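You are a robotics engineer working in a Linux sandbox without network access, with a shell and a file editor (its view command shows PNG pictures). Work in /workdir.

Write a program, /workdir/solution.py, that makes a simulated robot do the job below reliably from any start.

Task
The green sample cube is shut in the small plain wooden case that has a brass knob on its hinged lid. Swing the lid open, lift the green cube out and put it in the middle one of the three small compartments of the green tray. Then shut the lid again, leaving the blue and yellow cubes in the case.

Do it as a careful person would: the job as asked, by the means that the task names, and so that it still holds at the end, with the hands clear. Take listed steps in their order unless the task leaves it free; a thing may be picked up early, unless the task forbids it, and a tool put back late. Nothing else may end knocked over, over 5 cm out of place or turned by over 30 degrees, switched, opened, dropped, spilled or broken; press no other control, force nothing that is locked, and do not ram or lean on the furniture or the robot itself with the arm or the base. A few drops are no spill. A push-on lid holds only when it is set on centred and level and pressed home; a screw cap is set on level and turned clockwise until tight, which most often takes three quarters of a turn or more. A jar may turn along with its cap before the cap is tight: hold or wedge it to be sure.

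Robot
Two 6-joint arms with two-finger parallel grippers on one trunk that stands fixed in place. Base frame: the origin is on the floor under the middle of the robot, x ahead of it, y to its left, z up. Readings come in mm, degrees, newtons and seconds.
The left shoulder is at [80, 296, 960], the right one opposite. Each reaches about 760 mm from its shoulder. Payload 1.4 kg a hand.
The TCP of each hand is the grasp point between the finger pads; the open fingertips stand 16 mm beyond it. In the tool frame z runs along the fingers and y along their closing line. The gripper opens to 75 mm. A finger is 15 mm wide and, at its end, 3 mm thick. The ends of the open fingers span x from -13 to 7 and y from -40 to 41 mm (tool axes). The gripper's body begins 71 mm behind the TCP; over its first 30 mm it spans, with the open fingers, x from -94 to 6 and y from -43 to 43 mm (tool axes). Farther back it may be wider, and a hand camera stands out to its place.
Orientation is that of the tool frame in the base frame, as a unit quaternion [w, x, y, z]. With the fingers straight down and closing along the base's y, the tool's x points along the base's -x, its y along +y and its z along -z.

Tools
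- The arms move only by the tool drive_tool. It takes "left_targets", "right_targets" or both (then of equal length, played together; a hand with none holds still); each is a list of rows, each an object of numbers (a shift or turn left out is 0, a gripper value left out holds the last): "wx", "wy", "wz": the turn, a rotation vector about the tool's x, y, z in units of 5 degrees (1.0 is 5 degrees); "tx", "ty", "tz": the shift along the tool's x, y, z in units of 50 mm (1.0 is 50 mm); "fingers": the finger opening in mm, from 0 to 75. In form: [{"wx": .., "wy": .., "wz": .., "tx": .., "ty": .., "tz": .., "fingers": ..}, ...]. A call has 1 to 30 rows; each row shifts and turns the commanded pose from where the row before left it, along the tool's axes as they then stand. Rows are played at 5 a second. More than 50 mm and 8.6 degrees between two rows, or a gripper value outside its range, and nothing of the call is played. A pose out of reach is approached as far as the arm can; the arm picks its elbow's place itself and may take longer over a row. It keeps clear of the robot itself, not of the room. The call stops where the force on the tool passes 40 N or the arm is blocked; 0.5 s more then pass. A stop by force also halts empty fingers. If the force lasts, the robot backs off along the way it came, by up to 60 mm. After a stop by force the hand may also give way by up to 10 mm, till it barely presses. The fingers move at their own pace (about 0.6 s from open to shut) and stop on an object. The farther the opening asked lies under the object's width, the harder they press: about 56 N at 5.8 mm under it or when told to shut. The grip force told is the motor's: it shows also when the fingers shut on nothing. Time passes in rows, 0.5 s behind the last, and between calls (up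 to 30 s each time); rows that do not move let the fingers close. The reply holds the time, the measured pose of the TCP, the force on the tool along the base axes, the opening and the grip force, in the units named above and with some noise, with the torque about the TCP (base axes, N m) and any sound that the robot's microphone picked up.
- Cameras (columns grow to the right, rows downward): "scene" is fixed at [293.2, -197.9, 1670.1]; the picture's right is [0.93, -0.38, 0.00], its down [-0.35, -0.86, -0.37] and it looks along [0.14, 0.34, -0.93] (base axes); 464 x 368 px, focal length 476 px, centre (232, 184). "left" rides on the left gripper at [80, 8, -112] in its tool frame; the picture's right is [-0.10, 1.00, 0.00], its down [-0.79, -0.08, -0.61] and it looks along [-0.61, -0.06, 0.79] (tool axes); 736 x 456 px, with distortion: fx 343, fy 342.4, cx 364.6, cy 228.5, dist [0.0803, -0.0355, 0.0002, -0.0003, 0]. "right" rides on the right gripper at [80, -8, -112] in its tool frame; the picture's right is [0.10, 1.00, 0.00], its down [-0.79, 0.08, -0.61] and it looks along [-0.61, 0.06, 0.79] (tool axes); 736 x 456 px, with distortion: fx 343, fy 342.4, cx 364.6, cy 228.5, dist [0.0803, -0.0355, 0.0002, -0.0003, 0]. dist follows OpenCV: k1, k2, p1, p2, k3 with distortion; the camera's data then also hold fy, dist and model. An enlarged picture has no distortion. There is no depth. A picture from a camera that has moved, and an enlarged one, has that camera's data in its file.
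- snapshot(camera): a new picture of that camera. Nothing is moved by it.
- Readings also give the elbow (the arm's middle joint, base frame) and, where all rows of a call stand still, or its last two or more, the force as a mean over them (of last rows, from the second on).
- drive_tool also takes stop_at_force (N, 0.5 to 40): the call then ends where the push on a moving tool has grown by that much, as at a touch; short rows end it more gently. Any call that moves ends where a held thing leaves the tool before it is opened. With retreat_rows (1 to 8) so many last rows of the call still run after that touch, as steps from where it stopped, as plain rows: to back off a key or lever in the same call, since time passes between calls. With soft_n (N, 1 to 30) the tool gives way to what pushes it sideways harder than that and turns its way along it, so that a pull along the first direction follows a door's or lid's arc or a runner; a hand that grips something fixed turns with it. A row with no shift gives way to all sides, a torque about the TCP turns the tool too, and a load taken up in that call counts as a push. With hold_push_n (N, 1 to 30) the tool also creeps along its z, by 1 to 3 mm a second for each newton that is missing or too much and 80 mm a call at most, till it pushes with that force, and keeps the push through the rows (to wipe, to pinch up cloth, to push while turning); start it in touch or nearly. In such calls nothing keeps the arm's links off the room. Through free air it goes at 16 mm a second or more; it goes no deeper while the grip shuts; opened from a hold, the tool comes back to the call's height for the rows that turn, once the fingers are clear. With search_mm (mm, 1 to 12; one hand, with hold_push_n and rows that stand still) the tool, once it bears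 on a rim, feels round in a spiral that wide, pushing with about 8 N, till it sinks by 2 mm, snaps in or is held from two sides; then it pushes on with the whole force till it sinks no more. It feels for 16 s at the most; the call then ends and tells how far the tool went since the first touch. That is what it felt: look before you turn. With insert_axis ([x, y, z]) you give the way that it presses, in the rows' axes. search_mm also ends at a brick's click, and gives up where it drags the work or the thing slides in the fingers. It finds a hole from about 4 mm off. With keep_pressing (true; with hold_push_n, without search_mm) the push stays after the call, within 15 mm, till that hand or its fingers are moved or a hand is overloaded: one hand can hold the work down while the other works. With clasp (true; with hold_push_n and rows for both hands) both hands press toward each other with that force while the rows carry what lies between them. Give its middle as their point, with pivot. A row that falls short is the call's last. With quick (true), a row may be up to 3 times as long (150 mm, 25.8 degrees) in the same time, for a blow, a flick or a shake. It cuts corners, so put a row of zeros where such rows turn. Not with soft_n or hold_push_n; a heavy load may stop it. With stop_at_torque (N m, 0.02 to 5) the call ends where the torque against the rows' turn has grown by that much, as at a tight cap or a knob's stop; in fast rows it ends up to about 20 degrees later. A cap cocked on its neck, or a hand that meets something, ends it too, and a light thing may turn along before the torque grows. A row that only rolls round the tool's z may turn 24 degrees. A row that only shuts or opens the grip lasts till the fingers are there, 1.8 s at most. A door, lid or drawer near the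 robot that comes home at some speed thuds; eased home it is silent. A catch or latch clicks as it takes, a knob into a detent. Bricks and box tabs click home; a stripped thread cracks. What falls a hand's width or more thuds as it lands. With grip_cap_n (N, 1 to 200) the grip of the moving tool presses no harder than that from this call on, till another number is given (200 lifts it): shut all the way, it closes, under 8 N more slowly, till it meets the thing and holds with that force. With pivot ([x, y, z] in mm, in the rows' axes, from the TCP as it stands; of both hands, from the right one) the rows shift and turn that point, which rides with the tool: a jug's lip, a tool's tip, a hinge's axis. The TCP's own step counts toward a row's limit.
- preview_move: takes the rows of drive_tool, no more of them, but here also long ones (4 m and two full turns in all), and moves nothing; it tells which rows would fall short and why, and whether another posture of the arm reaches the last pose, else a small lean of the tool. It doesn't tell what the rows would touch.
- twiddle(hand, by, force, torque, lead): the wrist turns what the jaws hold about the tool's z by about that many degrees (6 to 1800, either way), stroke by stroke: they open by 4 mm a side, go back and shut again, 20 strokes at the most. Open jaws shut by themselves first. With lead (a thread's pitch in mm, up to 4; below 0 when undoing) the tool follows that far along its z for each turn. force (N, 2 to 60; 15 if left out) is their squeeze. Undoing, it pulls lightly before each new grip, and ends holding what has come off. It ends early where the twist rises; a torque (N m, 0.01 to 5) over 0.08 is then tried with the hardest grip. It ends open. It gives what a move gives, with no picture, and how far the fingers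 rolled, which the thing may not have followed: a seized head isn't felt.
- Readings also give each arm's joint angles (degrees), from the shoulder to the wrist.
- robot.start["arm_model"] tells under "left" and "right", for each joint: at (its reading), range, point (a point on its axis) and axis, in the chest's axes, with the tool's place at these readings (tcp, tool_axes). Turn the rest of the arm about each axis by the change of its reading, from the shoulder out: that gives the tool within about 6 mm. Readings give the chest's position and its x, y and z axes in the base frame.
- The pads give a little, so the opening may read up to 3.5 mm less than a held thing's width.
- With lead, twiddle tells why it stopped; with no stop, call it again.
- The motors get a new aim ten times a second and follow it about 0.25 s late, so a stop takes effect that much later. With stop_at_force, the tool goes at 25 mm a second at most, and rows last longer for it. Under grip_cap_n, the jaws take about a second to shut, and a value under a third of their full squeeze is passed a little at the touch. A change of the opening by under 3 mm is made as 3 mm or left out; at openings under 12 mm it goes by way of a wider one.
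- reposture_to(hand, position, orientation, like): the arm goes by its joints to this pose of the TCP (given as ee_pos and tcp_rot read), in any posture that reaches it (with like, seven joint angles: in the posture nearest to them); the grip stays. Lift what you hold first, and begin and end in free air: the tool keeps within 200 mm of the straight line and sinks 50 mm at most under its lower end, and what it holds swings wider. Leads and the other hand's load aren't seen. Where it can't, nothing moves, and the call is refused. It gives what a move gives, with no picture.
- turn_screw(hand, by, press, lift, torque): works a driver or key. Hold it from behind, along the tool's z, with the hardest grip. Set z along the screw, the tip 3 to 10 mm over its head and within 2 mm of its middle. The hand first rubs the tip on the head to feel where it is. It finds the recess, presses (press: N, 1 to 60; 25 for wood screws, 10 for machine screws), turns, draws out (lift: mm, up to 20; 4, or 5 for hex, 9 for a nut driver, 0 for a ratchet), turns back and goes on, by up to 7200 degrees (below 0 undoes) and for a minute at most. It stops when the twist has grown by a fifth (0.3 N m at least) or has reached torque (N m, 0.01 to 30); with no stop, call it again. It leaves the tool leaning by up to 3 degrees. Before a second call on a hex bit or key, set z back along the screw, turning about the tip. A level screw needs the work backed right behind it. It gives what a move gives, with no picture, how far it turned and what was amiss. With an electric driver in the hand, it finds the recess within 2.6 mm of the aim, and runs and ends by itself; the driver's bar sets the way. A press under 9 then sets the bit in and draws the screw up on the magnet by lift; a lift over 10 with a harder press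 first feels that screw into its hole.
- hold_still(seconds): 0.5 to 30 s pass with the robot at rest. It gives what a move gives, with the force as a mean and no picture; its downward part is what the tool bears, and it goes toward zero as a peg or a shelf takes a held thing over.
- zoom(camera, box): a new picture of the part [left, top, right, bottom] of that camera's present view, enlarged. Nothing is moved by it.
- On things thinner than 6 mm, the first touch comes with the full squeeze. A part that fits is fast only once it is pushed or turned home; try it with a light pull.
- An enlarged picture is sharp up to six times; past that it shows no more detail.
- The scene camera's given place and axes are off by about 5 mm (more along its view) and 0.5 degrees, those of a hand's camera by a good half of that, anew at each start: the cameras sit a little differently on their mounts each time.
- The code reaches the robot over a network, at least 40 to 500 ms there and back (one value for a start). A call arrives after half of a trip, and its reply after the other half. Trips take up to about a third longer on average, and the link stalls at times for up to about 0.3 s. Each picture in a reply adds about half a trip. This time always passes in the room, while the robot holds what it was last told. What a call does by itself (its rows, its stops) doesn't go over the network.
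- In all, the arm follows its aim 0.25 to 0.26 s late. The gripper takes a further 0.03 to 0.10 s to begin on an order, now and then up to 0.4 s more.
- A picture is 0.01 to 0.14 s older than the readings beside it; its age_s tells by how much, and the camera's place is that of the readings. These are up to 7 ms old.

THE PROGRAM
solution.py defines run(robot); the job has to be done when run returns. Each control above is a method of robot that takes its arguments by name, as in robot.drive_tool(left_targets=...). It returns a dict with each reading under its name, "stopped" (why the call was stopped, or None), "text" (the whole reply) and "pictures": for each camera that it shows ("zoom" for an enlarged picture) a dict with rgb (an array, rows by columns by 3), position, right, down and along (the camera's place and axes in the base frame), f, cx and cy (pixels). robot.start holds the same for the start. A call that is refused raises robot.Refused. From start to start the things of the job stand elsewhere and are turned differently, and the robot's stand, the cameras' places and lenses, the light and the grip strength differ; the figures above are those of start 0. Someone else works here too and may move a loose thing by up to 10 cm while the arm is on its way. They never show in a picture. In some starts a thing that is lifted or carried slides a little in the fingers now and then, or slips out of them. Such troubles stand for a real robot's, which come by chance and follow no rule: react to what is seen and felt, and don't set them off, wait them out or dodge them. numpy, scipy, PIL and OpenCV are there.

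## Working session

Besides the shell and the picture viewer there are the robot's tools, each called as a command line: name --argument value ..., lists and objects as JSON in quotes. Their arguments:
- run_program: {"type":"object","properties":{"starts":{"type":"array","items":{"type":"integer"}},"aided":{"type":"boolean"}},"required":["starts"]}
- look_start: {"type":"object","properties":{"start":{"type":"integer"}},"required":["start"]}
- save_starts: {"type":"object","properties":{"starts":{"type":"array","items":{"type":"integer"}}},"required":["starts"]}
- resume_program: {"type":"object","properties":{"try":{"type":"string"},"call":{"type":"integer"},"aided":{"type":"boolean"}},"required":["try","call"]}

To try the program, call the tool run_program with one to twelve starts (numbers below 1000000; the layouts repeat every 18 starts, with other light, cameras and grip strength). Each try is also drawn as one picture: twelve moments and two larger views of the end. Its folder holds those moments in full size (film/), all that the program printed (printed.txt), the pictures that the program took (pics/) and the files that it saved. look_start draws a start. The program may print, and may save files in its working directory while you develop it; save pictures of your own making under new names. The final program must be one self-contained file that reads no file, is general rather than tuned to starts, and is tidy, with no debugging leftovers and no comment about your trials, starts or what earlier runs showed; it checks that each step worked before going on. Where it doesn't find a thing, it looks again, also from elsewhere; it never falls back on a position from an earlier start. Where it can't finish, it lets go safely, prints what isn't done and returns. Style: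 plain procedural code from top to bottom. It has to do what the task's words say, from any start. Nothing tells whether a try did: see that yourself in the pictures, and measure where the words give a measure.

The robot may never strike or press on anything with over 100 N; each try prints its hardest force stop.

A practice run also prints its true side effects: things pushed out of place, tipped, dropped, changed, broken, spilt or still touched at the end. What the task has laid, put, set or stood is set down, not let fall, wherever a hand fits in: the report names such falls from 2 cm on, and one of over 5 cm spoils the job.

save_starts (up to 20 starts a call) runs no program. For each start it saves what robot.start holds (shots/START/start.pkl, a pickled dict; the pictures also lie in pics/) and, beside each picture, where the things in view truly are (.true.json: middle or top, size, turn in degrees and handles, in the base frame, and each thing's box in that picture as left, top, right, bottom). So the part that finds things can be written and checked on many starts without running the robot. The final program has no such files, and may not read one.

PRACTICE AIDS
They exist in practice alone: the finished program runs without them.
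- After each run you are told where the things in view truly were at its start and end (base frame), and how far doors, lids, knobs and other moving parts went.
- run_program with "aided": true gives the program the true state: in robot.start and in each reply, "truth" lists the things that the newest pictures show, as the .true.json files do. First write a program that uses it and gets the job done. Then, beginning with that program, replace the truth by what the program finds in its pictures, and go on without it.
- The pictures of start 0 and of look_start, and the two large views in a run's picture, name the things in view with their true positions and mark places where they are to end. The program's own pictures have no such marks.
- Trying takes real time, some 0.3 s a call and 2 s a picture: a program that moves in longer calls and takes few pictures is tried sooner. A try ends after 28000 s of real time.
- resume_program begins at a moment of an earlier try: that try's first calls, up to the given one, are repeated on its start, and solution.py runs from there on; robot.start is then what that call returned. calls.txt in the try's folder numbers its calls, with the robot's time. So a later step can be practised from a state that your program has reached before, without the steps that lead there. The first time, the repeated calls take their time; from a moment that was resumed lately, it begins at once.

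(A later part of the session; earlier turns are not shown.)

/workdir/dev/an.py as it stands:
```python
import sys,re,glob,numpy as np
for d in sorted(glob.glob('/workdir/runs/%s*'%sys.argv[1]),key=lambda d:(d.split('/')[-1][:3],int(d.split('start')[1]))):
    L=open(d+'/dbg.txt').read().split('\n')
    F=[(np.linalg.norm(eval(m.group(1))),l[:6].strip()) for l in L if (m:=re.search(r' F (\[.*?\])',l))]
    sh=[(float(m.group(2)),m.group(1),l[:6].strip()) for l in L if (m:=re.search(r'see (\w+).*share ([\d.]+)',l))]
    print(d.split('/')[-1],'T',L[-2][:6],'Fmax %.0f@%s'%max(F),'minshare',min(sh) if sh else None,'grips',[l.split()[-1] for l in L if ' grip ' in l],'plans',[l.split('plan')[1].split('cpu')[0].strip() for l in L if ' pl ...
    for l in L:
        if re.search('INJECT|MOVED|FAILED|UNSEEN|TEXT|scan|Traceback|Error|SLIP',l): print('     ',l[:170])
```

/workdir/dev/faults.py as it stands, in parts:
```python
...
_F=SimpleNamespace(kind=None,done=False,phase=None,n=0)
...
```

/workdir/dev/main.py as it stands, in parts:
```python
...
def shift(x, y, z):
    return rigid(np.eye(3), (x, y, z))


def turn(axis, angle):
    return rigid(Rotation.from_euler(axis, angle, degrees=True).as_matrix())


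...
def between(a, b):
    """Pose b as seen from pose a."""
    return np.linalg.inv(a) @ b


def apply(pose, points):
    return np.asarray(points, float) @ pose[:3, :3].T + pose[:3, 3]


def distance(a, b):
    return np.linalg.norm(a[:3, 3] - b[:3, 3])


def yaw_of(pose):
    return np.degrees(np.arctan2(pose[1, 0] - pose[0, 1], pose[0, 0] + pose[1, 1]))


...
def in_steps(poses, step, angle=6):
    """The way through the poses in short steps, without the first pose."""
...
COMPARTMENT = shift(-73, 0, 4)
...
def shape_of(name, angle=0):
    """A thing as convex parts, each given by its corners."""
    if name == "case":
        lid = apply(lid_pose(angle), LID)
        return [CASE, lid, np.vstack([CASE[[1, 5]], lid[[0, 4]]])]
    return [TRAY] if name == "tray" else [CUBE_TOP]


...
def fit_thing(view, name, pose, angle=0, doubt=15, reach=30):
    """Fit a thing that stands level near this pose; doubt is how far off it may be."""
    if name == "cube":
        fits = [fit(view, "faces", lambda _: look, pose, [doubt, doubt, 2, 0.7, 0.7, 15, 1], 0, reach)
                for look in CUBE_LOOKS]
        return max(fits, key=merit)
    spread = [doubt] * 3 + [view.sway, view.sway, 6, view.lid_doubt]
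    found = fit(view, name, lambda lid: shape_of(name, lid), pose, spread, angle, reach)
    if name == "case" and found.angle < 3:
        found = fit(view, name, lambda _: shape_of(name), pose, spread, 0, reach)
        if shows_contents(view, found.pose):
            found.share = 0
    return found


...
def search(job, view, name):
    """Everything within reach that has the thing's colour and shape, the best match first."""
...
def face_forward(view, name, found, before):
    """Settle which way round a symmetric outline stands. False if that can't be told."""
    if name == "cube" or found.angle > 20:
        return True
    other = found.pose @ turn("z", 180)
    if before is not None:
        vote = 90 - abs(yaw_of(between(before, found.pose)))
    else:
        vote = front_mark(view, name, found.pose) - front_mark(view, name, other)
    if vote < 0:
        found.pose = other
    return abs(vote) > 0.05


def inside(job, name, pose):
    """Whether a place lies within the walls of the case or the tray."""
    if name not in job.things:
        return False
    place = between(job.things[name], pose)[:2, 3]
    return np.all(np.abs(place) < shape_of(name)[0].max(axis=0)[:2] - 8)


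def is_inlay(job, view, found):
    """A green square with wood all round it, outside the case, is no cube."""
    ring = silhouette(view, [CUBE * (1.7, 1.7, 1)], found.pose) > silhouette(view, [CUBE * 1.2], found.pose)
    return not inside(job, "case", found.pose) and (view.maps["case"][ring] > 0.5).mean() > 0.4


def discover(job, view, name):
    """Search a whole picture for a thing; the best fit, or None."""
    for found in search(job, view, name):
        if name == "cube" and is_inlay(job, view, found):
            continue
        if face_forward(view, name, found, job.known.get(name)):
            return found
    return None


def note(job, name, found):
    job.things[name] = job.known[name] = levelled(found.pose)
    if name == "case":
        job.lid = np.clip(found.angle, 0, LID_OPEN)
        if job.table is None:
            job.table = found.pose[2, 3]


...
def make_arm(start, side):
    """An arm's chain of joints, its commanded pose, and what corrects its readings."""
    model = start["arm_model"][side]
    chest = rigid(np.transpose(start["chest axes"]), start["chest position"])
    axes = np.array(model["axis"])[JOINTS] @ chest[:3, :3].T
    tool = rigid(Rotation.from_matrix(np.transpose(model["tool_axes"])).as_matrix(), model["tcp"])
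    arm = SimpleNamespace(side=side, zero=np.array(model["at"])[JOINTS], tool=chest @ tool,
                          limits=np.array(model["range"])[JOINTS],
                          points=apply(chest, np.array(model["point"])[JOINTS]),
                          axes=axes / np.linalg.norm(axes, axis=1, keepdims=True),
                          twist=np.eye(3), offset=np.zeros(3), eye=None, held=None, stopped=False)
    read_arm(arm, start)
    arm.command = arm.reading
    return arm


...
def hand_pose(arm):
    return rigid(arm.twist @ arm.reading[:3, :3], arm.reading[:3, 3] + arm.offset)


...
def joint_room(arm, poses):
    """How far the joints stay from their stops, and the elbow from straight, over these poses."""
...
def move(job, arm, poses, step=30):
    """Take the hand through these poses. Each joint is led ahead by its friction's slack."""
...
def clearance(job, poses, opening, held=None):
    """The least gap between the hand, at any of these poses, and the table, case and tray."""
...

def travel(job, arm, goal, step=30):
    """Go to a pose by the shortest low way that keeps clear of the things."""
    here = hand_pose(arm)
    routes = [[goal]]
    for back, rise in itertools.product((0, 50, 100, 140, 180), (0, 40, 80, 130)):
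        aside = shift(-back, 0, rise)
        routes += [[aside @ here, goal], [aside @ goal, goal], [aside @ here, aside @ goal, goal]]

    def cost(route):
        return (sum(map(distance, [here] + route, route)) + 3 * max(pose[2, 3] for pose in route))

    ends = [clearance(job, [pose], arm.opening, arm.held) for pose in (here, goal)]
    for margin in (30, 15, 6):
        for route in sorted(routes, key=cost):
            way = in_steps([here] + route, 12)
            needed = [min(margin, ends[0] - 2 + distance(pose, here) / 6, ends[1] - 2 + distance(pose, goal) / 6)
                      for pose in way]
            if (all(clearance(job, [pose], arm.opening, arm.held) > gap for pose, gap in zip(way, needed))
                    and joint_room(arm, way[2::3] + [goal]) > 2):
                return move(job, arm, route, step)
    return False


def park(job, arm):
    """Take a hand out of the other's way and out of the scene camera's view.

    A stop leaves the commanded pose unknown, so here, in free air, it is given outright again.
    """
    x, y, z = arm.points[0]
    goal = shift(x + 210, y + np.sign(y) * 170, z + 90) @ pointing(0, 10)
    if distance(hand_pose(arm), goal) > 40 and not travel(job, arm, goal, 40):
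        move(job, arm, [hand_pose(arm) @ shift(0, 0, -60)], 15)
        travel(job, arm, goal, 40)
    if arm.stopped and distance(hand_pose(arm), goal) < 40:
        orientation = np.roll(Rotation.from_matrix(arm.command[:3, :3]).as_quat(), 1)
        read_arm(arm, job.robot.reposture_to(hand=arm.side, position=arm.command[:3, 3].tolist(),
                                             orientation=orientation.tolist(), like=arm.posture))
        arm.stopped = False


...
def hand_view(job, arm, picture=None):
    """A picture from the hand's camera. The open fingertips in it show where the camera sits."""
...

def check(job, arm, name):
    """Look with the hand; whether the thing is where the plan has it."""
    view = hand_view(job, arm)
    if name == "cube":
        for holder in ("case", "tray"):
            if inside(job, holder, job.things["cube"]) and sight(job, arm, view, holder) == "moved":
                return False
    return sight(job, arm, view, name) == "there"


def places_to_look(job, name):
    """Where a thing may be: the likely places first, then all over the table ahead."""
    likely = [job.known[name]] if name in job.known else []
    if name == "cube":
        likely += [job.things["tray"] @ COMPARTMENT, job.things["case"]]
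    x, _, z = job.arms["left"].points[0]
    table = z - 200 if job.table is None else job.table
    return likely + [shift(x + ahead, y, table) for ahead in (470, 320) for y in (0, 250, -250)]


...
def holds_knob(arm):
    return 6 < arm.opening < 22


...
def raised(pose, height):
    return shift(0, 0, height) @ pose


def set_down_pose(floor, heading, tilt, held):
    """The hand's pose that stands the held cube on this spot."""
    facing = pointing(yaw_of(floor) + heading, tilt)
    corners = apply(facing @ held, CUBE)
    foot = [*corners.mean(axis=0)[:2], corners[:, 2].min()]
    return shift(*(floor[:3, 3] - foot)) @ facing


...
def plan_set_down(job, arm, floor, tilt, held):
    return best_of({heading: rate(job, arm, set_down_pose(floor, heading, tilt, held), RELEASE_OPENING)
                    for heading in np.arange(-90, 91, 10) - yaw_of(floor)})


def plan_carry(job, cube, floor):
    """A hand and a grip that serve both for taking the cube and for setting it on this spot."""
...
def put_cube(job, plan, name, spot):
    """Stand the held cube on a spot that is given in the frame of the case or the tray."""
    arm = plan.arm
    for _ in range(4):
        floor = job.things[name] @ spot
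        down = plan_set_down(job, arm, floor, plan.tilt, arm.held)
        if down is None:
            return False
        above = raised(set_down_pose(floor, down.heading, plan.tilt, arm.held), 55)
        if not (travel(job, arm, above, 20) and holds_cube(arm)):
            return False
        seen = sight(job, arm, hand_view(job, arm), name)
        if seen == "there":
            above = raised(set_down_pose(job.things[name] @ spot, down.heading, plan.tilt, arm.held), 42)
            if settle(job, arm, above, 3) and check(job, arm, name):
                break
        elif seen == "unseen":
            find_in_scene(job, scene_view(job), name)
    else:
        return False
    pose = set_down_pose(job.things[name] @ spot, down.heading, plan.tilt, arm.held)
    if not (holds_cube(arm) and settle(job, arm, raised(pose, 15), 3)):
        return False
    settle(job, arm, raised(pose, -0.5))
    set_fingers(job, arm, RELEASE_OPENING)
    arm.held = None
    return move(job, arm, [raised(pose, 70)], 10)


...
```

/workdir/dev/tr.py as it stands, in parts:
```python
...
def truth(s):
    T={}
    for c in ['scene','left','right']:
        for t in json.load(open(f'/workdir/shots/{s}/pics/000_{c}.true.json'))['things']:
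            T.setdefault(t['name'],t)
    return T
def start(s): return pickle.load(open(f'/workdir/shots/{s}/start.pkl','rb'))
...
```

```bash
cd /workdir; python dev/an.py 014 | cut -c1-170 | grep -v "^014_start108.*xxx" | head -90; sed -n '/INJECT/,$p' runs/014_start108/dbg.txt | head -50 | cut -c1-200
```

```text
014_start0 T  189.9 Fmax 15@93.6 minshare (0.89, 'case', '64.8') grips ['17.1', '29.3', '29.4', '17.1'] plans ['left -30 72', "('left', 45)", "('right', 35)", 'left -30 7
        86.1   INJECT drop [ 342.2 -142.5  867.5] 104.5300065594403
        93.6  put_cube FAILED
014_start1 T  208.7 Fmax 12@50.0 minshare (0.94, 'case', '163.7') grips ['17.1', '29.4', '29.4', '17.1'] plans ['left -30 78', "('right', 45)", "('right', 10)", 'left -30
        85.9   INJECT drop [339.3 -18.  878. ] 104.7916194780787
        87.2   TEXT None ['heard: thud']
        95.0  put_cube FAILED
       202.2    TEXT None ['heard: thud']
014_start2 T  154.2 Fmax 16@87.0 minshare (0.93, 'case', '121.9') grips ['17.0', '29.4', '17.0'] plans ['left -30 72', "('left', 45)", 'left -30 72']
        24.1    INJECT knob [590.4 210.2 827.7] 0.0
        25.2    TEXT None ['heard: thud']
014_start3 T  126.6 Fmax 13@56.1 minshare (0.94, 'case', '102.0') grips ['17.1', '29.2', '17.1'] plans ['left -30 78', "('left', 40)", 'left -30 78']
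       112.8    INJECT knob [535.1 122.8 882.5] 56.30414255761234
       114.3    TEXT None ['heard: thud']
       119.8   follow_arc FAILED
014_start4 T  174.5 Fmax 12@101.7 minshare (0.92, 'case', '44.4') grips ['17.1', '29.4', '17.1'] plans ['left -30 72', "('left', 30)", 'left -30 72']
        27.7    INJECT knob [537.9 214.8 823.2] 0.0
014_start101 T  142.2 Fmax 15@76.7 minshare (0.84, 'case', '62.4') grips ['17.0', '29.2', '17.2'] plans ['left -30 78', "('left', 45)", 'left -30 78']
014_start103 T  189.2 Fmax 14@93.4 minshare (0.81, 'cube', '112.9') grips ['17.1', '29.4', '29.4', '17.1'] plans ['left -30 78', "('left', 45)", "('right', 35)", 'left -3
        87.0   INJECT drop [ 429.2 -143.1  851.1] 104.65098556051649
        93.4  put_cube FAILED
       180.6    TEXT None ['heard: thud']
014_start108 T  286.3 Fmax 13@91.7 minshare (0.65, 'cube', '108.0') grips ['17.2', '29.4'] plans ['left -30 72', "('left', 45)", "('right', 30)", "('right', 30)", "('righ
        68.3   INJECT drop [384.8 155.7 855.4] 104.75185875208932
        69.5   TEXT None ['heard: thud']
        76.8  put_cube FAILED
        91.7   see cube MOVED [398.7 203.  754.3] yaw 3.7 lid 0.0 n 28 share 0.65 twist [0. 0. 0.] offset [0. 0. 0.] img 12 
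        91.7  take_cube FAILED
       108.0   see cube MOVED [399.  203.8 754.2] yaw 3.6 lid 0.0 n 28 share 0.65 twist [0. 0. 0.] offset [0. 0. 0.] img 13 
       108.0  take_cube FAILED
       123.5   see cube MOVED [398.6 203.2 754.2] yaw 3.7 lid 0.0 n 28 share 0.65 twist [0. 0. 0.] offset [0. 0. 0.] img 14 
       123.5  take_cube FAILED
       139.6   UNSEEN cube img 15
       139.6  take_cube FAILED
       156.1   see cube MOVED [399.2 203.4 754.4] yaw 3.0 lid 0.0 n 31 share 0.72 twist [0. 0. 0.] offset [0. 0. 0.] img 16 
       156.1  take_cube FAILED
       172.3   UNSEEN cube img 17
       172.3  take_cube FAILED
       187.6   UNSEEN cube img 18
       187.6  take_cube FAILED
       202.9   see cube MOVED [398.7 202.9 754.1] yaw 3.6 lid 0.0 n 28 share 0.65 twist [0. 0. 0.] offset [0. 0. 0.] img 19 
       202.9  take_cube FAILED
       218.0   UNSEEN cube img 20
       218.0  take_cube FAILED
       233.8   see cube MOVED [400.8 202.8 754.4] yaw 11.2 lid 0.0 n 27 share 0.69 twist [0. 0. 0.] offset [0. 0. 0.] img 21 
       233.8  take_cube FAILED
       249.2   see cube MOVED [399.4 202.4 754.3] yaw 3.4 lid 0.0 n 29 share 0.66 twist [0. 0. 0.] offset [0. 0. 0.] img 22 
       249.2  take_cube FAILED
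       264.0   UNSEEN cube img 23
       264.0  take_cube FAILED
       279.6   see cube MOVED [399.3 202.8 754.4] yaw 3.1 lid 0.0 n 32 share 0.74 twist [0. 0. 0.] offset [0. 0. 0.] img 24 
       279.6  take_cube FAILED
014_start109 T  185.5 Fmax 14@63.9 minshare (0.92, 'case', '104.3') grips ['17.2', '29.2', '29.2', '17.2'] plans ['left -30 78', "('right', 40)", "('right', 45)", 'left -
        78.9   INJECT drop [403.6 109.  866.2] 104.54136607784115
        89.2  put_cube FAILED
       179.5    TEXT None ['heard: thud']
014_start110 T  130.8 Fmax 16@80.0 minshare (0.94, 'case', '55.9') grips ['17.1', '29.4', '17.1'] plans ['left -30 72', "('left', 45)", 'left -30 72']
       117.0    INJECT knob [585.1 141.7 907.5] 80.71931859108419
       118.4    TEXT None ['heard: thud']
       124.2   follow_arc FAILED
  68.3   INJECT drop [384.8 155.7 855.4] 104.75185875208932
  69.5   TEXT None ['heard: thud']
  76.8   move l ok [ 423.5 -144.4  815.3] 16 err [-2.3  0.4  0.2] q [ 58.  58.  58.  35. 128.  47.] F [-5.6, 11.3, 0.4] open 0.0
  76.8  put_cube FAILED
  76.8  >> survey
  81.0    move l ok [ 270.2  470.  1009.1] 1 err [-0.2  1.  -3.2] q [-36.   1.  92.  78.  84. -36.] F [-3.6, -4.6, -4.2] open 0.0
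  81.0   scene case [534.  171.5 734.9] yaw -0.2 lid 105.0 cpu 0.6
  81.0   scene tray [ 502.3 -145.   736.3] yaw -0.5 lid 105.0 cpu 0.5
  81.0   scene cube [395.1 160.4 753.7] yaw 89.1 lid 105.0 cpu 0.3
  81.0  plan ('right', 30) cpu 2.4
  81.0  >> take_cube
  91.7   move r ok [394.3 116.4 874.9] 2 err [ 0.7 -0.6  0.3] q [ 48.  49.  60.  47.  71. -37.] F [-9.6, -9.4, -1.0] open 74.9
  91.7   see cube MOVED [398.7 203.  754.3] yaw 3.7 lid 0.0 n 28 share 0.65 twist [0. 0. 0.] offset [0. 0. 0.] img 12 
  91.7  take_cube FAILED
  91.7  >> survey
  96.9    move r ok [ 270.  -470.  1009.1] 2 err [-1.3  1.3 -2.7] q [-37.   0.  97.  75.  84. -37.] F [-1.8, 3.9, -3.4] open 74.9
  96.9   scene case [534.  171.5 734.8] yaw -0.2 lid 105.0 cpu 0.6
  96.9   scene tray [ 502.3 -145.   736.3] yaw -0.5 lid 105.0 cpu 0.4
  96.9   scene cube [395.  160.3 753.6] yaw -0.7 lid 105.0 cpu 0.3
  96.9  plan ('right', 30) cpu 3.0
  96.9  >> take_cube
 108.0   move r ok [394.5 116.3 874.9] 2 err [-0.1 -2.1 -0.3] q [ 48.  48.  61.  47.  71. -37.] F [-8.8, -8.4, -1.3] open 74.9
 108.0   see cube MOVED [399.  203.8 754.2] yaw 3.6 lid 0.0 n 28 share 0.65 twist [0. 0. 0.] offset [0. 0. 0.] img 13 
 108.0  take_cube FAILED
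 108.0  >> survey
 113.0    move r ok [ 270.  -470.  1009.1] 1 err [-2.   1.1 -2.4] q [-37.   1.  97.  76.  84. -37.] F [-3.9, 3.6, -3.7] open 74.9
 113.0   scene case [534.  171.5 735. ] yaw -0.2 lid 105.0 cpu 0.7
 113.0   scene tray [ 502.3 -145.   736.3] yaw -0.5 lid 105.0 cpu 0.3
 113.0   scene cube [395.  160.3 753.6] yaw -0.7 lid 105.0 cpu 0.4
 113.0  plan ('right', 30) cpu 2.2
 113.0  >> take_cube
 123.5   move r ok [394.5 116.3 874.9] 2 err [ 0.3 -0.5  1.1] q [ 48.  49.  60.  47.  71. -37.] F [-8.3, -7.7, -1.7] open 74.9
 123.5   see cube MOVED [398.6 203.2 754.2] yaw 3.7 lid 0.0 n 28 share 0.65 twist [0. 0. 0.] offset [0. 0. 0.] img 14 
 123.5  take_cube FAILED
 123.5  >> survey
 128.7    move r ok [ 270.  -470.  1009.1] 2 err [-2.5  1.  -1.9] q [-37.   0.  97.  75.  84. -37.] F [-3.6, 4.2, -3.9] open 74.9
 128.7   scene case [534.  171.5 734.9] yaw -0.2 lid 105.0 cpu 0.7
 128.7   scene tray [ 502.3 -145.   736.3] yaw -0.5 lid 105.0 cpu 0.2
 128.7   scene cube [395.1 160.4 753.7] yaw 89.1 lid 105.0 cpu 0.2
 128.7  plan ('right', 30) cpu 2.7
 128.7  >> take_cube
 139.6   move r ok [394.3 116.4 875. ] 2 err [0.6 0.3 1. ] q [ 48.  49.  60.  47.  71. -37.] F [-8.0, -8.1, -1.9] open 74.9
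 139.6   UNSEEN cube img 15
 139.6  take_cube FAILED
 139.6  >> survey
 144.7    move r ok [ 270.  -470.  1009.1] 2 err [-2.4  1.1 -2.9] q [-37.  -0.  98.  75.  84. -37.] F [-3.0, 3.5, -3.9] open 74.9
 144.7   scene case [534.  171.5 734.9] yaw -0.2 lid 105.0 cpu 0.7
 144.7   scene tray [ 502.3 -145.1  736.3] yaw -0.5 lid 105.0 cpu 0.2
 144.7   scene cube [395.1 160.4 753.7] yaw 89.1 lid 105.0 cpu 0.3
 144.7  plan ('right', 30) cpu 3.2
```

View /workdir/runs/014_start108/film.png

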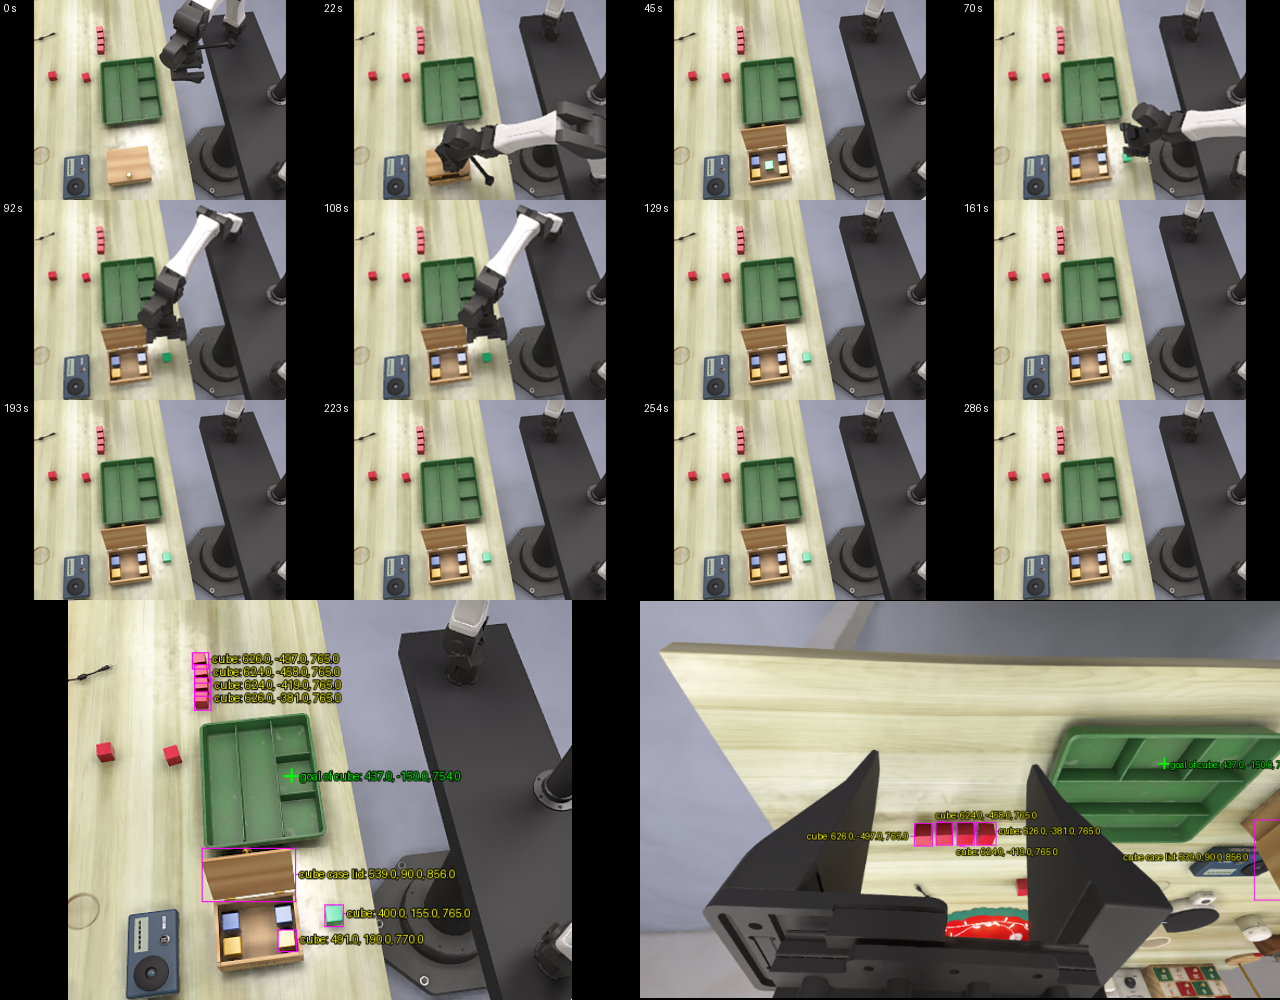

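```bash
cd /workdir/dev; python - <<'EOF'
p='main.py'; s=open(p).read()
def rep(a,b,n=1):
    global s
    assert s.count(a)==n,(s.count(a),a)
    s=s.replace(a,b)
rep('''    if name == "cube" or found.angle > 20:
        return True
    other''','''    if name == "cube" and before is not None:
        found.pose = found.pose @ turn("z", -90 * round(yaw_of(between(before, found.pose)) / 90))
    if name == "cube" or found.angle > 20:
        return True
    other''')
rep('''twist=np.eye(3), offset=np.zeros(3), eye=None, held=None, stopped=False)''','''twist=np.eye(3), offset=np.zeros(3), corrected=False, eye=None, held=None,
                          stopped=False)''')
rep('''        note(job, name, found)
        return same and distance(upright, before) < 15
''','''        note(job, name, found)
        walled = inside(job, "case", upright) or inside(job, "tray", upright)
        return same and distance(upright, before) < (15 if walled else 50)
''')
rep('''    note(job, name, found)
    return same


def sight(''','''    arm.corrected = True
    for other in job.arms.values():
        if not other.corrected:
            other.offset = arm.offset
    note(job, name, found)
    return same


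def sight(''')
a=s.index('def check('); b=s.index('def places_to_look(')
s=s[:a]+'''def nearest_holder(job, pose):
    return min(("case", "tray"), key=lambda name: distance(job.things[name], pose)
               - np.ptp(shape_of(name)[0][:, 1]) / 2)


def check(job, arm, name):
    """Look with the hand; whether the thing is where the plan has it."""
    view = hand_view(job, arm)
    if name == "cube" and sight(job, arm, view, nearest_holder(job, job.things[name])) == "moved":
        return False
    return sight(job, arm, view, name) == "there"


'''+s[b:]
rep('''            for holder in ("case", "tray"):
                if name == "cube" and distance(job.things[holder], place) < 150:
                    sight(job, arm, view, holder)
''','''            if name == "cube":
                sight(job, arm, view, nearest_holder(job, place))
''')
a=s.index('def travel('); b=s.index('def park(')
s=s[:a]+'''def travel(job, arm, goal, step=30):
    """Go to a pose by a short, low way that keeps clear of the things.

    A held cube is kept from passing nearer to the robot than the things stand, where the table ends.
    """
    here = hand_pose(arm)
    line = in_steps([here, goal], 12)
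    middle = line[len(line) // 3]
    routes = [[goal]]
    for back, rise in itertools.product((0, 50, 100, 125, 150, 180), (0, 40, 80, 130)):
        routes += [[shift(-back, 0, rise) @ pose for pose in corners] + [goal]
                   for corners in ([here], [goal], [here, middle], [here, goal])]
    brink = -np.inf
    if arm.held is not None:
        brink = min(apply(job.things[name], shape_of(name)[0])[:, 0].min() for name in ("case", "tray"))

    def cost(option):
        route, margin = option
        x, _, z = np.transpose([pose[:3, 3] for pose in route])
        length = sum(map(distance, [here] + route, route))
        return length + 3 * z.max() + 8 * max(brink - x.min(), 0) + 5000 / margin

    def gap(pose):
        return clearance(job, [pose], arm.opening, arm.held)

    ends = [(pose, gap(pose) - 2) for pose in (here, goal)]
    for route, margin in sorted(itertools.product(routes, (30, 15, 6)), key=cost):
        way = in_steps([here] + route, 12)
        if all(gap(pose) > min(margin, *(room + distance(pose, end) / 6 for end, room in ends))
               for pose in way) and joint_room(arm, way[2::3] + [goal]) > 2:
            return move(job, arm, route, step)
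    return False


'''+s[b:]
rep('''plan.tilt, arm.held), 55)''','''plan.tilt, arm.held), 47)''')
rep('''plan.tilt, arm.held), 42)''','''plan.tilt, arm.held), 40)''')
open(p,'w').write(s)
EOF
cat > t16.py <<'EOF'
# carry routes offline
import main; from main import *; from tr import start; import time
np.set_printoptions(precision=0,suppress=True,linewidth=220)
def fake(job,arm,route,step=30): print('   route',[p[:3,3] for p in route],'gap %.0f'%clearance(job,in_steps([hand_pose(arm)]+route,12)[8:-8] or route,arm.opening,arm.held)); arm.reading=route[-1]; return True
main.move=fake
for s in range(12):
    d=start(s); job=SimpleNamespace(things={},known={},table=750,lid=105,arms={k:make_arm(d,k) for k in('left','right')})
    from tr import truth; c=truth(s)['cube case']['centre'][:2]
    job.things['case']=shift(*c,750); job.things['tray']=shift(c[0]-30,c[1]-320,750); cube=job.things['case']@shift(0,0,20); floor=job.things['tray']@COMPARTMENT
    p=plan_carry(job,cube,floor); arm=p.arm; arm.reading=raised(cube@p.grip,62); arm.held=np.linalg.inv(p.grip); arm.opening=29
    dn=plan_set_down(job,arm,floor,p.tilt,arm.held); print(s,c,'edge',c[0]-200,arm.side,p.tilt,round(yaw_of(arm.reading@turn('y',180+p.tilt))),dn.heading)
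    t=time.process_time(); r=travel(job,arm,raised(set_down_pose(floor,dn.heading,p.tilt,arm.held),47),20); print('   ',r,'%.1f'%(time.process_time()-t))
EOF
python t16.py
```

```text
0 [540.0, 170.0] edge 340.0 left 45 0 0.0
   route [array([436., 170., 839.]), array([400.,  60., 833.]), array([ 433., -150.,  823.])] gap 21
    True 0.4
1 [490.0, 120.0] edge 290.0 right 45 0 0.0
   route [array([386., 120., 839.]), array([350.,  10., 833.]), array([ 383., -200.,  823.])] gap 21
    True 0.2
2 [590.0, 170.0] edge 390.0 left 45 0 -10.0
   route [array([486., 170., 839.]), array([449.,  56., 833.]), array([ 483., -149.,  823.])] gap 21
    True 0.3
3 [540.0, 120.0] edge 340.0 left 45 0 -20.0
   route [array([436., 120., 839.]), array([399.,   6., 833.]), array([ 433., -199.,  823.])] gap 21
    True 0.3
4 [540.0, 170.0] edge 340.0 left 45 0 0.0
   route [array([436., 170., 839.]), array([400.,  60., 833.]), array([ 433., -150.,  823.])] gap 21
    True 0.3
5 [490.0, 120.0] edge 290.0 right 45 0 0.0
   route [array([386., 120., 839.]), array([350.,  10., 833.]), array([ 383., -200.,  823.])] gap 21
    True 0.3
6 [590.0, 170.0] edge 390.0 left 45 0 -10.0
   route [array([486., 170., 839.]), array([449.,  56., 833.]), array([ 483., -149.,  823.])] gap 21
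    True 0.3
7 [540.0, 120.0] edge 340.0 left 45 0 -20.0
   route [array([436., 120., 839.]), array([399.,   6., 833.]), array([ 433., -199.,  823.])] gap 21
    True 0.3
8 [490.0, 120.0] edge 290.0 right 45 0 0.0
   route [array([386., 120., 839.]), array([350.,  10., 833.]), array([ 383., -200.,  823.])] gap 21
    True 0.3
9 [590.0, 170.0] edge 390.0 left 45 0 -10.0
   route [array([486., 170., 839.]), array([449.,  56., 833.]), array([ 483., -149.,  823.])] gap 21
    True 0.3
10 [540.0, 120.0] edge 340.0 left 45 0 -20.0
   route [array([436., 120., 839.]), array([399.,   6., 833.]), array([ 433., -199.,  823.])] gap 21
    True 0.2
11 [540.0, 120.0] edge 340.0 left 45 0 -20.0
   route [array([436., 120., 839.]), array([399.,   6., 833.]), array([ 433., -199.,  823.])] gap 21
    True 0.2
```

```bash
cd /workdir/dev; python - <<'EOF'
p='main.py'; s=open(p).read()
def rep(a,b,n=1):
    global s
    assert s.count(a)==n,(s.count(a),a)
    s=s.replace(a,b)
rep('''    for found in search(job, view, name):
        if name == "cube" and is_inlay(job, view, found):
            continue
''','''    for found in search(job, view, name):
        if name == "cube" and is_inlay(job, view, found):
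            continue
        if name in job.things and distance(job.things[name], found.pose) > 140:
            continue
''')
open(p,'w').write(s)
EOF
cat >> faults.py <<'EOF'
_move1=move
def move(job,arm,poses,step=30):
    if _F.kind=='thud' and step==10 and len(poses)>15 and _F.n>0 and holds_knob(arm):
        for i in range(0,len(poses),3):
            _move1(job,arm,poses[i:i+3],step); job.robot.snapshot(camera='scene')
        return True
    return _move1(job,arm,poses,step)
EOF
cd ..; (cat dev/main.py dev/harness.py; echo "_SALT=1; _KINDS=['thud']"; cat dev/faults.py) > solution.py
```

```text
(no output)
```

run_program --starts '[103,109,1]' --aided true

```text
start 103: the program ran to its end; ended at 180 s after 107 calls; force stops 0; side effects: none; picture: runs/015_start103/film.png
truly, at the start (base frame, mm): cube case lid middle [540.0, 121.0, 802.0], turned to -0.0 degrees (shut 0.0, open 105.0); tray's small middle compartment top [437.0, -200.0, 754.0], turned -90.0 degrees; cube case middle [540.0, 120.0, 774.0], turned 180.0 degrees; compartment tray middle [510.0, -200.0, 767.0], turned -90.0 degrees
truly, at the end (base frame, mm): cube case lid middle [538.0, 117.0, 802.0], turned to -0.0 degrees (shut 0.0, open 105.0); cube middle [447.0, -197.0, 769.0], turned -90.0 degrees; tray's small middle compartment top [437.0, -200.0, 754.0], turned -90.0 degrees; compartment tray middle [510.0, -200.0, 767.0], turned -90.0 degrees; cube middle [624.0, -469.0, 765.0], turned -90.0 degrees; cube middle [626.0, -431.0, 765.0], turned -96.0 degrees; cube middle [623.0, -508.0, 765.0], turned -88.0 degrees; cube middle [626.0, -547.0, 765.0], turned -87.0 degrees
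truly, parts that move: cube case lid turns from 0 (shut) to 105 (open) degrees: -0 at the start, -0 to 105 on the way, -0 at the end; read key slides from 0 (shut) to 2 (open) mm: -0 at the start, -0 to -0 on the way, -0 at the end; turntable key slides from 0 (shut) to 2 (open) mm: -0 at the start, -0 to -0 on the way, -0 at the end
FAULT thud 0.91 1
Done: the green cube is in its compartment and the lid is shut.

start 109: the program ran to its end; ended at 170 s after 117 calls; force stops 0; side effects: none; picture: runs/015_start109/film.png
truly, at the start (base frame, mm): cube case lid middle [490.0, 121.0, 802.0], turned to -0.0 degrees (shut 0.0, open 105.0); tray's small middle compartment top [387.0, -200.0, 754.0], turned -90.0 degrees; cube case middle [490.0, 120.0, 774.0], turned 180.0 degrees; compartment tray middle [460.0, -200.0, 767.0], turned -90.0 degrees; read key middle [658.0, 112.0, 776.0], slid to -0.0 (shut 0.0, open 2.0)
truly, at the end (base frame, mm): cube case lid middle [481.0, 119.0, 802.0], turned to -0.0 degrees (shut 0.0, open 105.0); cube middle [394.0, -200.0, 769.0], turned -100.0 degrees; tray's small middle compartment top [387.0, -200.0, 754.0], turned -90.0 degrees; cube middle [574.0, -469.0, 765.0], turned -90.0 degrees; cube middle [576.0, -431.0, 765.0], turned -96.0 degrees; cube middle [573.0, -508.0, 765.0], turned -88.0 degrees; cube middle [576.0, -547.0, 765.0], turned -87.0 degrees; compartment tray middle [460.0, -200.0, 767.0], turned -90.0 degrees; cube middle [433.0, 141.0, 770.0], turned -91.0 degrees; sorting board middle [610.0, 360.0, 758.0], turned -90.0 degrees
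truly, parts that move: cube case lid turns from 0 (shut) to 105 (open) degrees: -0 at the start, -0 to 105 on the way, -0 at the end; read key slides from 0 (shut) to 2 (open) mm: -0 at the start, -0 to -0 on the way, -0 at the end; turntable key slides from 0 (shut) to 2 (open) mm: -0 at the start, -0 to -0 on the way, -0 at the end
FAULT thud 0.15 1
Done: the green cube is in its compartment and the lid is shut.

start 1: the program ran to its end; ended at 179 s after 115 calls; force stops 0; side effects: none; picture: runs/015_start1/film.png
truly, at the start (base frame, mm): cube case lid middle [490.0, 121.0, 802.0], turned to -0.0 degrees (shut 0.0, open 105.0); tray's small middle compartment top [387.0, -200.0, 754.0], turned -90.0 degrees; cube case middle [490.0, 120.0, 774.0], turned 180.0 degrees; compartment tray middle [460.0, -200.0, 767.0], turned -90.0 degrees; read key middle [658.0, 112.0, 776.0], slid to -0.0 (shut 0.0, open 2.0)
truly, at the end (base frame, mm): cube case lid middle [482.0, 117.0, 802.0], turned to -0.0 degrees (shut 0.0, open 105.0); cube middle [389.0, -199.0, 769.0], turned -90.0 degrees; tray's small middle compartment top [387.0, -200.0, 754.0], turned -90.0 degrees; cube middle [574.0, -469.0, 765.0], turned -90.0 degrees; cube middle [576.0, -431.0, 765.0], turned -96.0 degrees; cube middle [573.0, -508.0, 765.0], turned -88.0 degrees; cube middle [576.0, -547.0, 765.0], turned -87.0 degrees; compartment tray middle [460.0, -200.0, 767.0], turned -90.0 degrees; cube middle [433.0, 136.0, 770.0], turned -88.0 degrees; sorting board middle [610.0, 360.0, 758.0], turned -90.0 degrees
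truly, parts that move: cube case lid turns from 0 (shut) to 105 (open) degrees: -0 at the start, -0 to 105 on the way, -0 at the end; read key slides from 0 (shut) to 2 (open) mm: -0 at the start, -0 to -0 on the way, -0 at the end; turntable key slides from 0 (shut) to 2 (open) mm: -0 at the start, -0 to -0 on the way, -0 at the end
FAULT thud 0.47 1
Done: the green cube is in its compartment and the lid is shut.
```

```bash
cd /workdir; for d in runs/015*; do echo $d; tac $d/dbg.txt | sed '/see case/q' | tac | cut -c1-190 | head -32; done
```

```text
runs/015_start1
 135.4    see case same [490.  114.6 751.5] yaw 2.0 lid 12.5 n 167 share 0.95 twist [-3.2  3.9 -0.3] offset [ 7.6  4.4 -8.4] img 20 
 137.7    move l ok [483.5 154.  843.3] 3 err [-0.9  0.2 -2. ] q [ 24.  19. 125. -10.  97. -13.] F [-0.6, 0.9, 1.8] open 17.1
 137.7       truth [('case lid', [483.0, 115.0, 812.0], 10.1), ('ube case', [482.0, 116.0, 774.0], -178.0)]
 139.6    move l ok [483.5 154.7 841.8] 3 err [-0.6  0.4 -0.5] q [ 24.  19. 125. -10.  97. -13.] F [0.0, -1.0, 1.6] open 17.1
 141.5    move l ok [483.5 155.3 840.3] 3 err [-0.8  0.5  0. ] q [ 23.  19. 125. -11.  96. -12.] F [0.0, -0.3, 1.0] open 17.1
 141.5       truth [('case lid', [482.0, 115.0, 812.0], 9.4)]
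 143.5    move l ok [483.5 155.9 838.8] 3 err [-0.5  0.2  0.4] q [ 23.  19. 125. -11.  95. -12.] F [-2.1, -0.6, 0.8] open 17.1
 143.5       truth [('case lid', [482.0, 115.0, 811.0], 9.0)]
 145.4    move l ok [483.4 156.5 837.2] 3 err [-0.6  0.4 -0.5] q [ 22.  20. 126. -12.  94. -12.] F [-0.8, -0.4, 2.0] open 17.1
 145.4       truth [('case lid', [482.0, 116.0, 810.0], 7.6)]
 147.3    move l ok [483.4 157.1 835.7] 3 err [-0.4  1.  -2.6] q [ 22.  20. 126. -12.  94. -12.] F [-0.9, 0.5, 2.3] open 17.1
 147.3       truth [('case lid', [482.0, 116.0, 808.0], 5.7)]
 149.3    move l ok [483.4 157.6 834.1] 3 err [-0.5  0.4 -1.2] q [ 22.  20. 126. -12.  93. -11.] F [0.3, -1.8, -2.0] open 17.1
 149.3       truth [('case lid', [482.0, 116.0, 807.0], 5.3)]
 151.2    move l ok [483.4 158.1 832.6] 3 err [-0.5  0.3 -0.2] q [ 21.  20. 127. -13.  92. -11.] F [0.8, -1.2, -0.2] open 17.1
 151.2       truth [('case lid', [482.0, 116.0, 807.0], 5.0)]
 153.2    move l ok [483.4 158.6 831. ] 3 err [-1.   0.2 -0.3] q [ 21.  20. 127. -14.  91. -11.] F [-0.6, -0.9, 2.6] open 17.1
 153.2       truth [('case lid', [482.0, 116.0, 806.0], 4.5)]
 155.1    move l ok [483.4 159.1 829.4] 3 err [-1.   0.4 -0.9] q [ 20.  20. 127. -14.  90. -10.] F [-1.6, -1.2, 0.7] open 17.1
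 155.1       truth [('case lid', [482.0, 116.0, 805.0], 3.3)]
 157.0    move l ok [483.4 159.5 827.9] 3 err [-0.9  0.3 -0.4] q [ 20.  20. 127. -14.  89. -10.] F [0.1, -1.7, 2.2] open 17.1
 157.0       truth [('case lid', [482.0, 116.0, 805.0], 2.7)]
 159.0    move l ok [483.4 160.  826.3] 3 err [-0.7  0.5 -0.2] q [ 20.  21. 127. -15.  89. -10.] F [0.4, -0.6, 1.3] open 17.1
 159.0       truth [('case lid', [482.0, 116.0, 804.0], 2.0)]
 160.9    move l ok [483.4 160.4 824.7] 3 err [-0.7  0.4 -0.7] q [ 19.  21. 128. -15.  88. -10.] F [-0.1, -1.5, 1.3] open 17.1
 160.9       truth [('case lid', [482.0, 116.0, 803.0], 0.9)]
 162.9    move l ok [483.3 160.7 823.1] 3 err [-0.5  0.8 -0.9] q [ 18.  21. 128. -16.  86.  -9.] F [0.0, -1.1, 2.5] open 17.1
 162.9       truth [('case lid', [482.0, 117.0, 802.0], -0.0)]
 164.9    move l ok [483.3 161.1 821.5] 3 err [-0.3  0.1  0.6] q [ 18.  21. 128. -16.  86.  -9.] F [-0.3, 0.5, 3.6] open 17.1
 166.8    move l ok [483.3 161.4 819.8] 3 err [-0.4 -0.1  2. ] q [ 18.  21. 128. -17.  85.  -9.] F [0.1, -0.9, 3.3] open 17.1
 168.4    move l ok [483.3 161.5 819.3] 1 err [-0.7  0.2  2. ] q [ 18.  22. 128. -17.  85.  -9.] F [-1.5, 0.7, 6.5] open 17.1
 172.6   move l ok [439.7 186.  894.2] 2 err [ 1.2  2.5 -0.3] q [ 15.   1. 133.  -1.  82. -10.] F [3.7, -2.1, -0.4] open 46.2
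runs/015_start103
 146.2    see case same [540.  117.8 755.1] yaw -0.2 lid 7.8 n 165 share 0.94 twist [ 2.9  0.8 -1.4] offset [4.9 3.2 0.3] img 20 
 148.6    move l ok [535.3 159.6 838.9] 3 err [-0.3  0.2 -0.5] q [ 16.  30. 111.  -6.  84. -12.] F [-1.2, -0.4, 2.6] open 17.1
 148.6       truth [('case lid', [536.0, 116.0, 808.0], 6.4)]
 150.7    move l ok [535.3 160.1 837.3] 3 err [-0.4 -0.1  0.2] q [ 16.  30. 112.  -6.  83. -12.] F [-0.4, 0.5, 1.4] open 17.1
 150.7       truth [('case lid', [535.0, 116.0, 808.0], 5.9), ('ube case', [535.0, 116.0, 774.0], -179.0)]
 152.7    move l ok [535.3 160.6 835.8] 3 err [-0.4  0.6 -1.1] q [ 15.  30. 112.  -7.  82. -11.] F [-1.1, -0.4, 1.9] open 17.1
 152.7       truth [('case lid', [535.0, 117.0, 806.0], 4.1)]
 154.8    move l ok [535.4 161.1 834.2] 3 err [-0.5  0.7 -0.9] q [ 15.  30. 112.  -7.  81. -11.] F [-0.5, -1.1, 2.6] open 17.1
 154.8       truth [('case lid', [535.0, 117.0, 805.0], 3.2)]
 156.8    move l ok [535.4 161.6 832.6] 3 err [-0.7  0.4 -0.3] q [ 14.  30. 112.  -8.  80. -11.] F [-0.7, -0.6, 1.8] open 17.1
 156.8       truth [('case lid', [535.0, 117.0, 805.0], 2.7)]
 159.0    move l ok [535.4 162.  831. ] 3 err [-0.6  0.6 -0.5] q [ 14.  30. 112.  -8.  79. -10.] F [-0.2, 0.1, 2.0] open 17.1
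 159.0       truth [('case lid', [535.0, 117.0, 804.0], 1.7)]
 161.0    TEXT None ['heard: thud']
 161.0    move l ok [535.4 162.5 829.4] 3 err [-1.2  0.4 -1.6] q [ 14.  31. 112.  -9.  78. -10.] F [-1.8, 0.2, 2.1] open 17.1
 161.0       truth [('case lid', [535.0, 117.0, 802.0], 0.1)]
 163.2    move l ok [535.4 162.9 827.8] 3 err [-1.1  0.2 -0.4] q [ 13.  31. 112.  -9.  78. -10.] F [-1.8, 0.1, 1.4] open 17.1
 163.2       truth [('case lid', [535.0, 117.0, 802.0], -0.0)]
 165.3    move l ok [535.4 163.2 826.2] 3 err [-0.9  0.1  1.3] q [ 13.  31. 112.  -9.  77.  -9.] F [-0.1, -0.3, 4.5] open 17.1
 167.4    move l ok [535.4 163.6 824.6] 3 err [ 0.  -0.4  2.3] q [ 13.  31. 113. -10.  76.  -9.] F [-1.6, -0.4, 4.5] open 17.1
 167.4       truth [('case lid', [536.0, 116.0, 802.0], -0.0), ('ube case', [536.0, 116.0, 774.0], -179.0)]
 169.4    move l ok [535.4 163.9 823. ] 3 err [ 1.1 -1.1  3.7] q [ 12.  32. 113. -11.  75.  -9.] F [-1.9, 0.1, 6.5] open 17.1
 169.4       truth [('case lid', [537.0, 116.0, 802.0], -0.0), ('ube case', [537.0, 115.0, 774.0], -179.0)]
 173.8   move l ok [495.  188.4 899.9] 2 err [ 0.3 -0.7 -0.8] q [ 10.  14. 120.  -0.  72. -10.] F [3.7, -0.8, -1.0] open 46.2
 173.8  >> survey
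 176.7    move l ok [ 270.1  469.7 1009.1] 1 err [-4.5 -1.1 -3.3] q [-40.  -0.  98.  76.  81. -37.] F [-3.3, -3.9, -4.2] open 46.2
 176.7      truth [('case lid', [538.0, 117.0, 802.0], -0.0)]
 176.7   scene case [544.1 113.9 755.9] yaw 1.0 lid 0.0 cpu 0.7
 176.7   scene tray [ 515.5 -202.6  758.4] yaw -0.1 lid 0.0 cpu 0.2
 176.7   scene cube [ 452.1 -199.   775. ] yaw 90.2 lid 0.0 cpu 0.3
runs/015_start109
 132.8    see case same [482.7 108.4 749.7] yaw 0.9 lid 12.7 n 170 share 0.94 twist [-3.1  3.4  0.5] offset [ 1.5 -2.9 -9.6] img 20 
 134.7    move l ok [478.6 146.7 841. ] 3 err [-0.3 -0.2 -0.8] q [ 23.  19. 124. -10.  96. -14.] F [-1.2, 0.5, 2.0] open 17.2
 134.7       truth [('case lid', [480.0, 115.0, 813.0], 11.2)]
 136.3    move l ok [478.6 147.4 839.5] 3 err [-0.2  0.1 -0.7] q [ 23.  20. 125. -10.  95. -14.] F [-0.1, -0.9, 2.4] open 17.2
 136.3       truth [('case lid', [480.0, 115.0, 813.0], 10.6)]
 138.0    move l ok [478.6 148.  838. ] 3 err [-0.4  0.1 -1. ] q [ 23.  20. 125. -10.  94. -14.] F [0.5, 0.1, 0.9] open 17.2
 138.0       truth [('case lid', [480.0, 116.0, 812.0], 9.4)]
 139.6    move l ok [478.5 148.6 836.5] 3 err [-0.3  0.2 -0.7] q [ 22.  20. 125. -11.  94. -14.] F [0.2, -0.1, 1.8] open 17.2
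 139.6       truth [('case lid', [480.0, 116.0, 811.0], 8.7)]
 141.3    move l ok [478.5 149.2 835. ] 3 err [-0.2  0.3 -0.3] q [ 22.  20. 125. -11.  93. -14.] F [0.8, -0.8, 0.9] open 17.2
 141.3       truth [('case lid', [480.0, 116.0, 810.0], 8.2), ('ube case', [480.0, 117.0, 774.0], 180.0)]
 142.9    move l ok [478.5 149.8 833.5] 3 err [-0.1  0.4 -0.7] q [ 22.  20. 125. -12.  92. -14.] F [-0.8, -2.1, 3.0] open 17.2
 142.9       truth [('case lid', [480.0, 117.0, 809.0], 7.3)]
 144.5    move l ok [478.5 150.3 831.9] 3 err [-0.6  0.8 -0.4] q [ 21.  20. 126. -12.  91. -13.] F [-1.5, 0.2, 3.4] open 17.2
 144.5       truth [('case lid', [479.0, 117.0, 809.0], 6.5), ('ube case', [479.0, 117.0, 774.0], 180.0)]
 146.2    move l ok [478.5 150.8 830.4] 3 err [-0.5  1.2 -1.4] q [ 20.  20. 126. -12.  90. -13.] F [1.3, -2.1, 0.5] open 17.2
 146.2       truth [('case lid', [479.0, 118.0, 807.0], 5.1)]
 147.8    move l ok [478.5 151.3 828.8] 3 err [-0.6  0.7 -1.1] q [ 20.  21. 126. -13.  90. -12.] F [-1.1, -0.7, 2.6] open 17.2
 147.8       truth [('case lid', [479.0, 118.0, 806.0], 4.5)]
 149.4    move l ok [478.5 151.8 827.3] 3 err [-0.8  1.3 -1.1] q [ 20.  21. 126. -13.  89. -12.] F [0.1, -1.0, 2.4] open 17.2
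 149.4       truth [('case lid', [479.0, 118.0, 805.0], 3.5), ('ube case', [479.0, 118.0, 774.0], 180.0)]
 151.0    move l ok [478.5 152.2 825.7] 3 err [-0.6  1.3 -1.6] q [ 19.  21. 126. -14.  88. -12.] F [0.4, -0.1, 1.7] open 17.2
 151.0       truth [('case lid', [479.0, 118.0, 804.0], 2.5)]
 152.8    move l ok [478.5 152.6 824.1] 3 err [-0.7  1.4 -2.3] q [ 19.  21. 127. -14.  87. -12.] F [-0.6, -1.1, 0.7] open 17.2
 152.8       truth [('case lid', [479.0, 118.0, 803.0], 1.3)]
 154.4    move l ok [478.5 153.  822.5] 3 err [-0.7  1.1 -1.2] q [ 19.  22. 127. -14.  86. -12.] F [0.7, -0.6, 0.8] open 17.2
 154.4       truth [('case lid', [479.0, 118.0, 803.0], 1.1)]
 156.0    TEXT None ['heard: thud']
 156.0    move l ok [478.5 153.4 820.9] 3 err [-1.1  1.4 -1.4] q [ 18.  22. 127. -15.  85. -11.] F [-1.0, 0.0, 1.2] open 17.2
 156.0       truth [('case lid', [479.0, 119.0, 802.0], 0.2)]
 157.7    move l ok [478.5 153.7 819.3] 3 err [-0.8  1.4 -0.6] q [ 18.  22. 127. -15.  84. -11.] F [-0.5, -1.0, 2.9] open 17.2
 157.7       truth [('case lid', [479.0, 119.0, 802.0], -0.0)]
```

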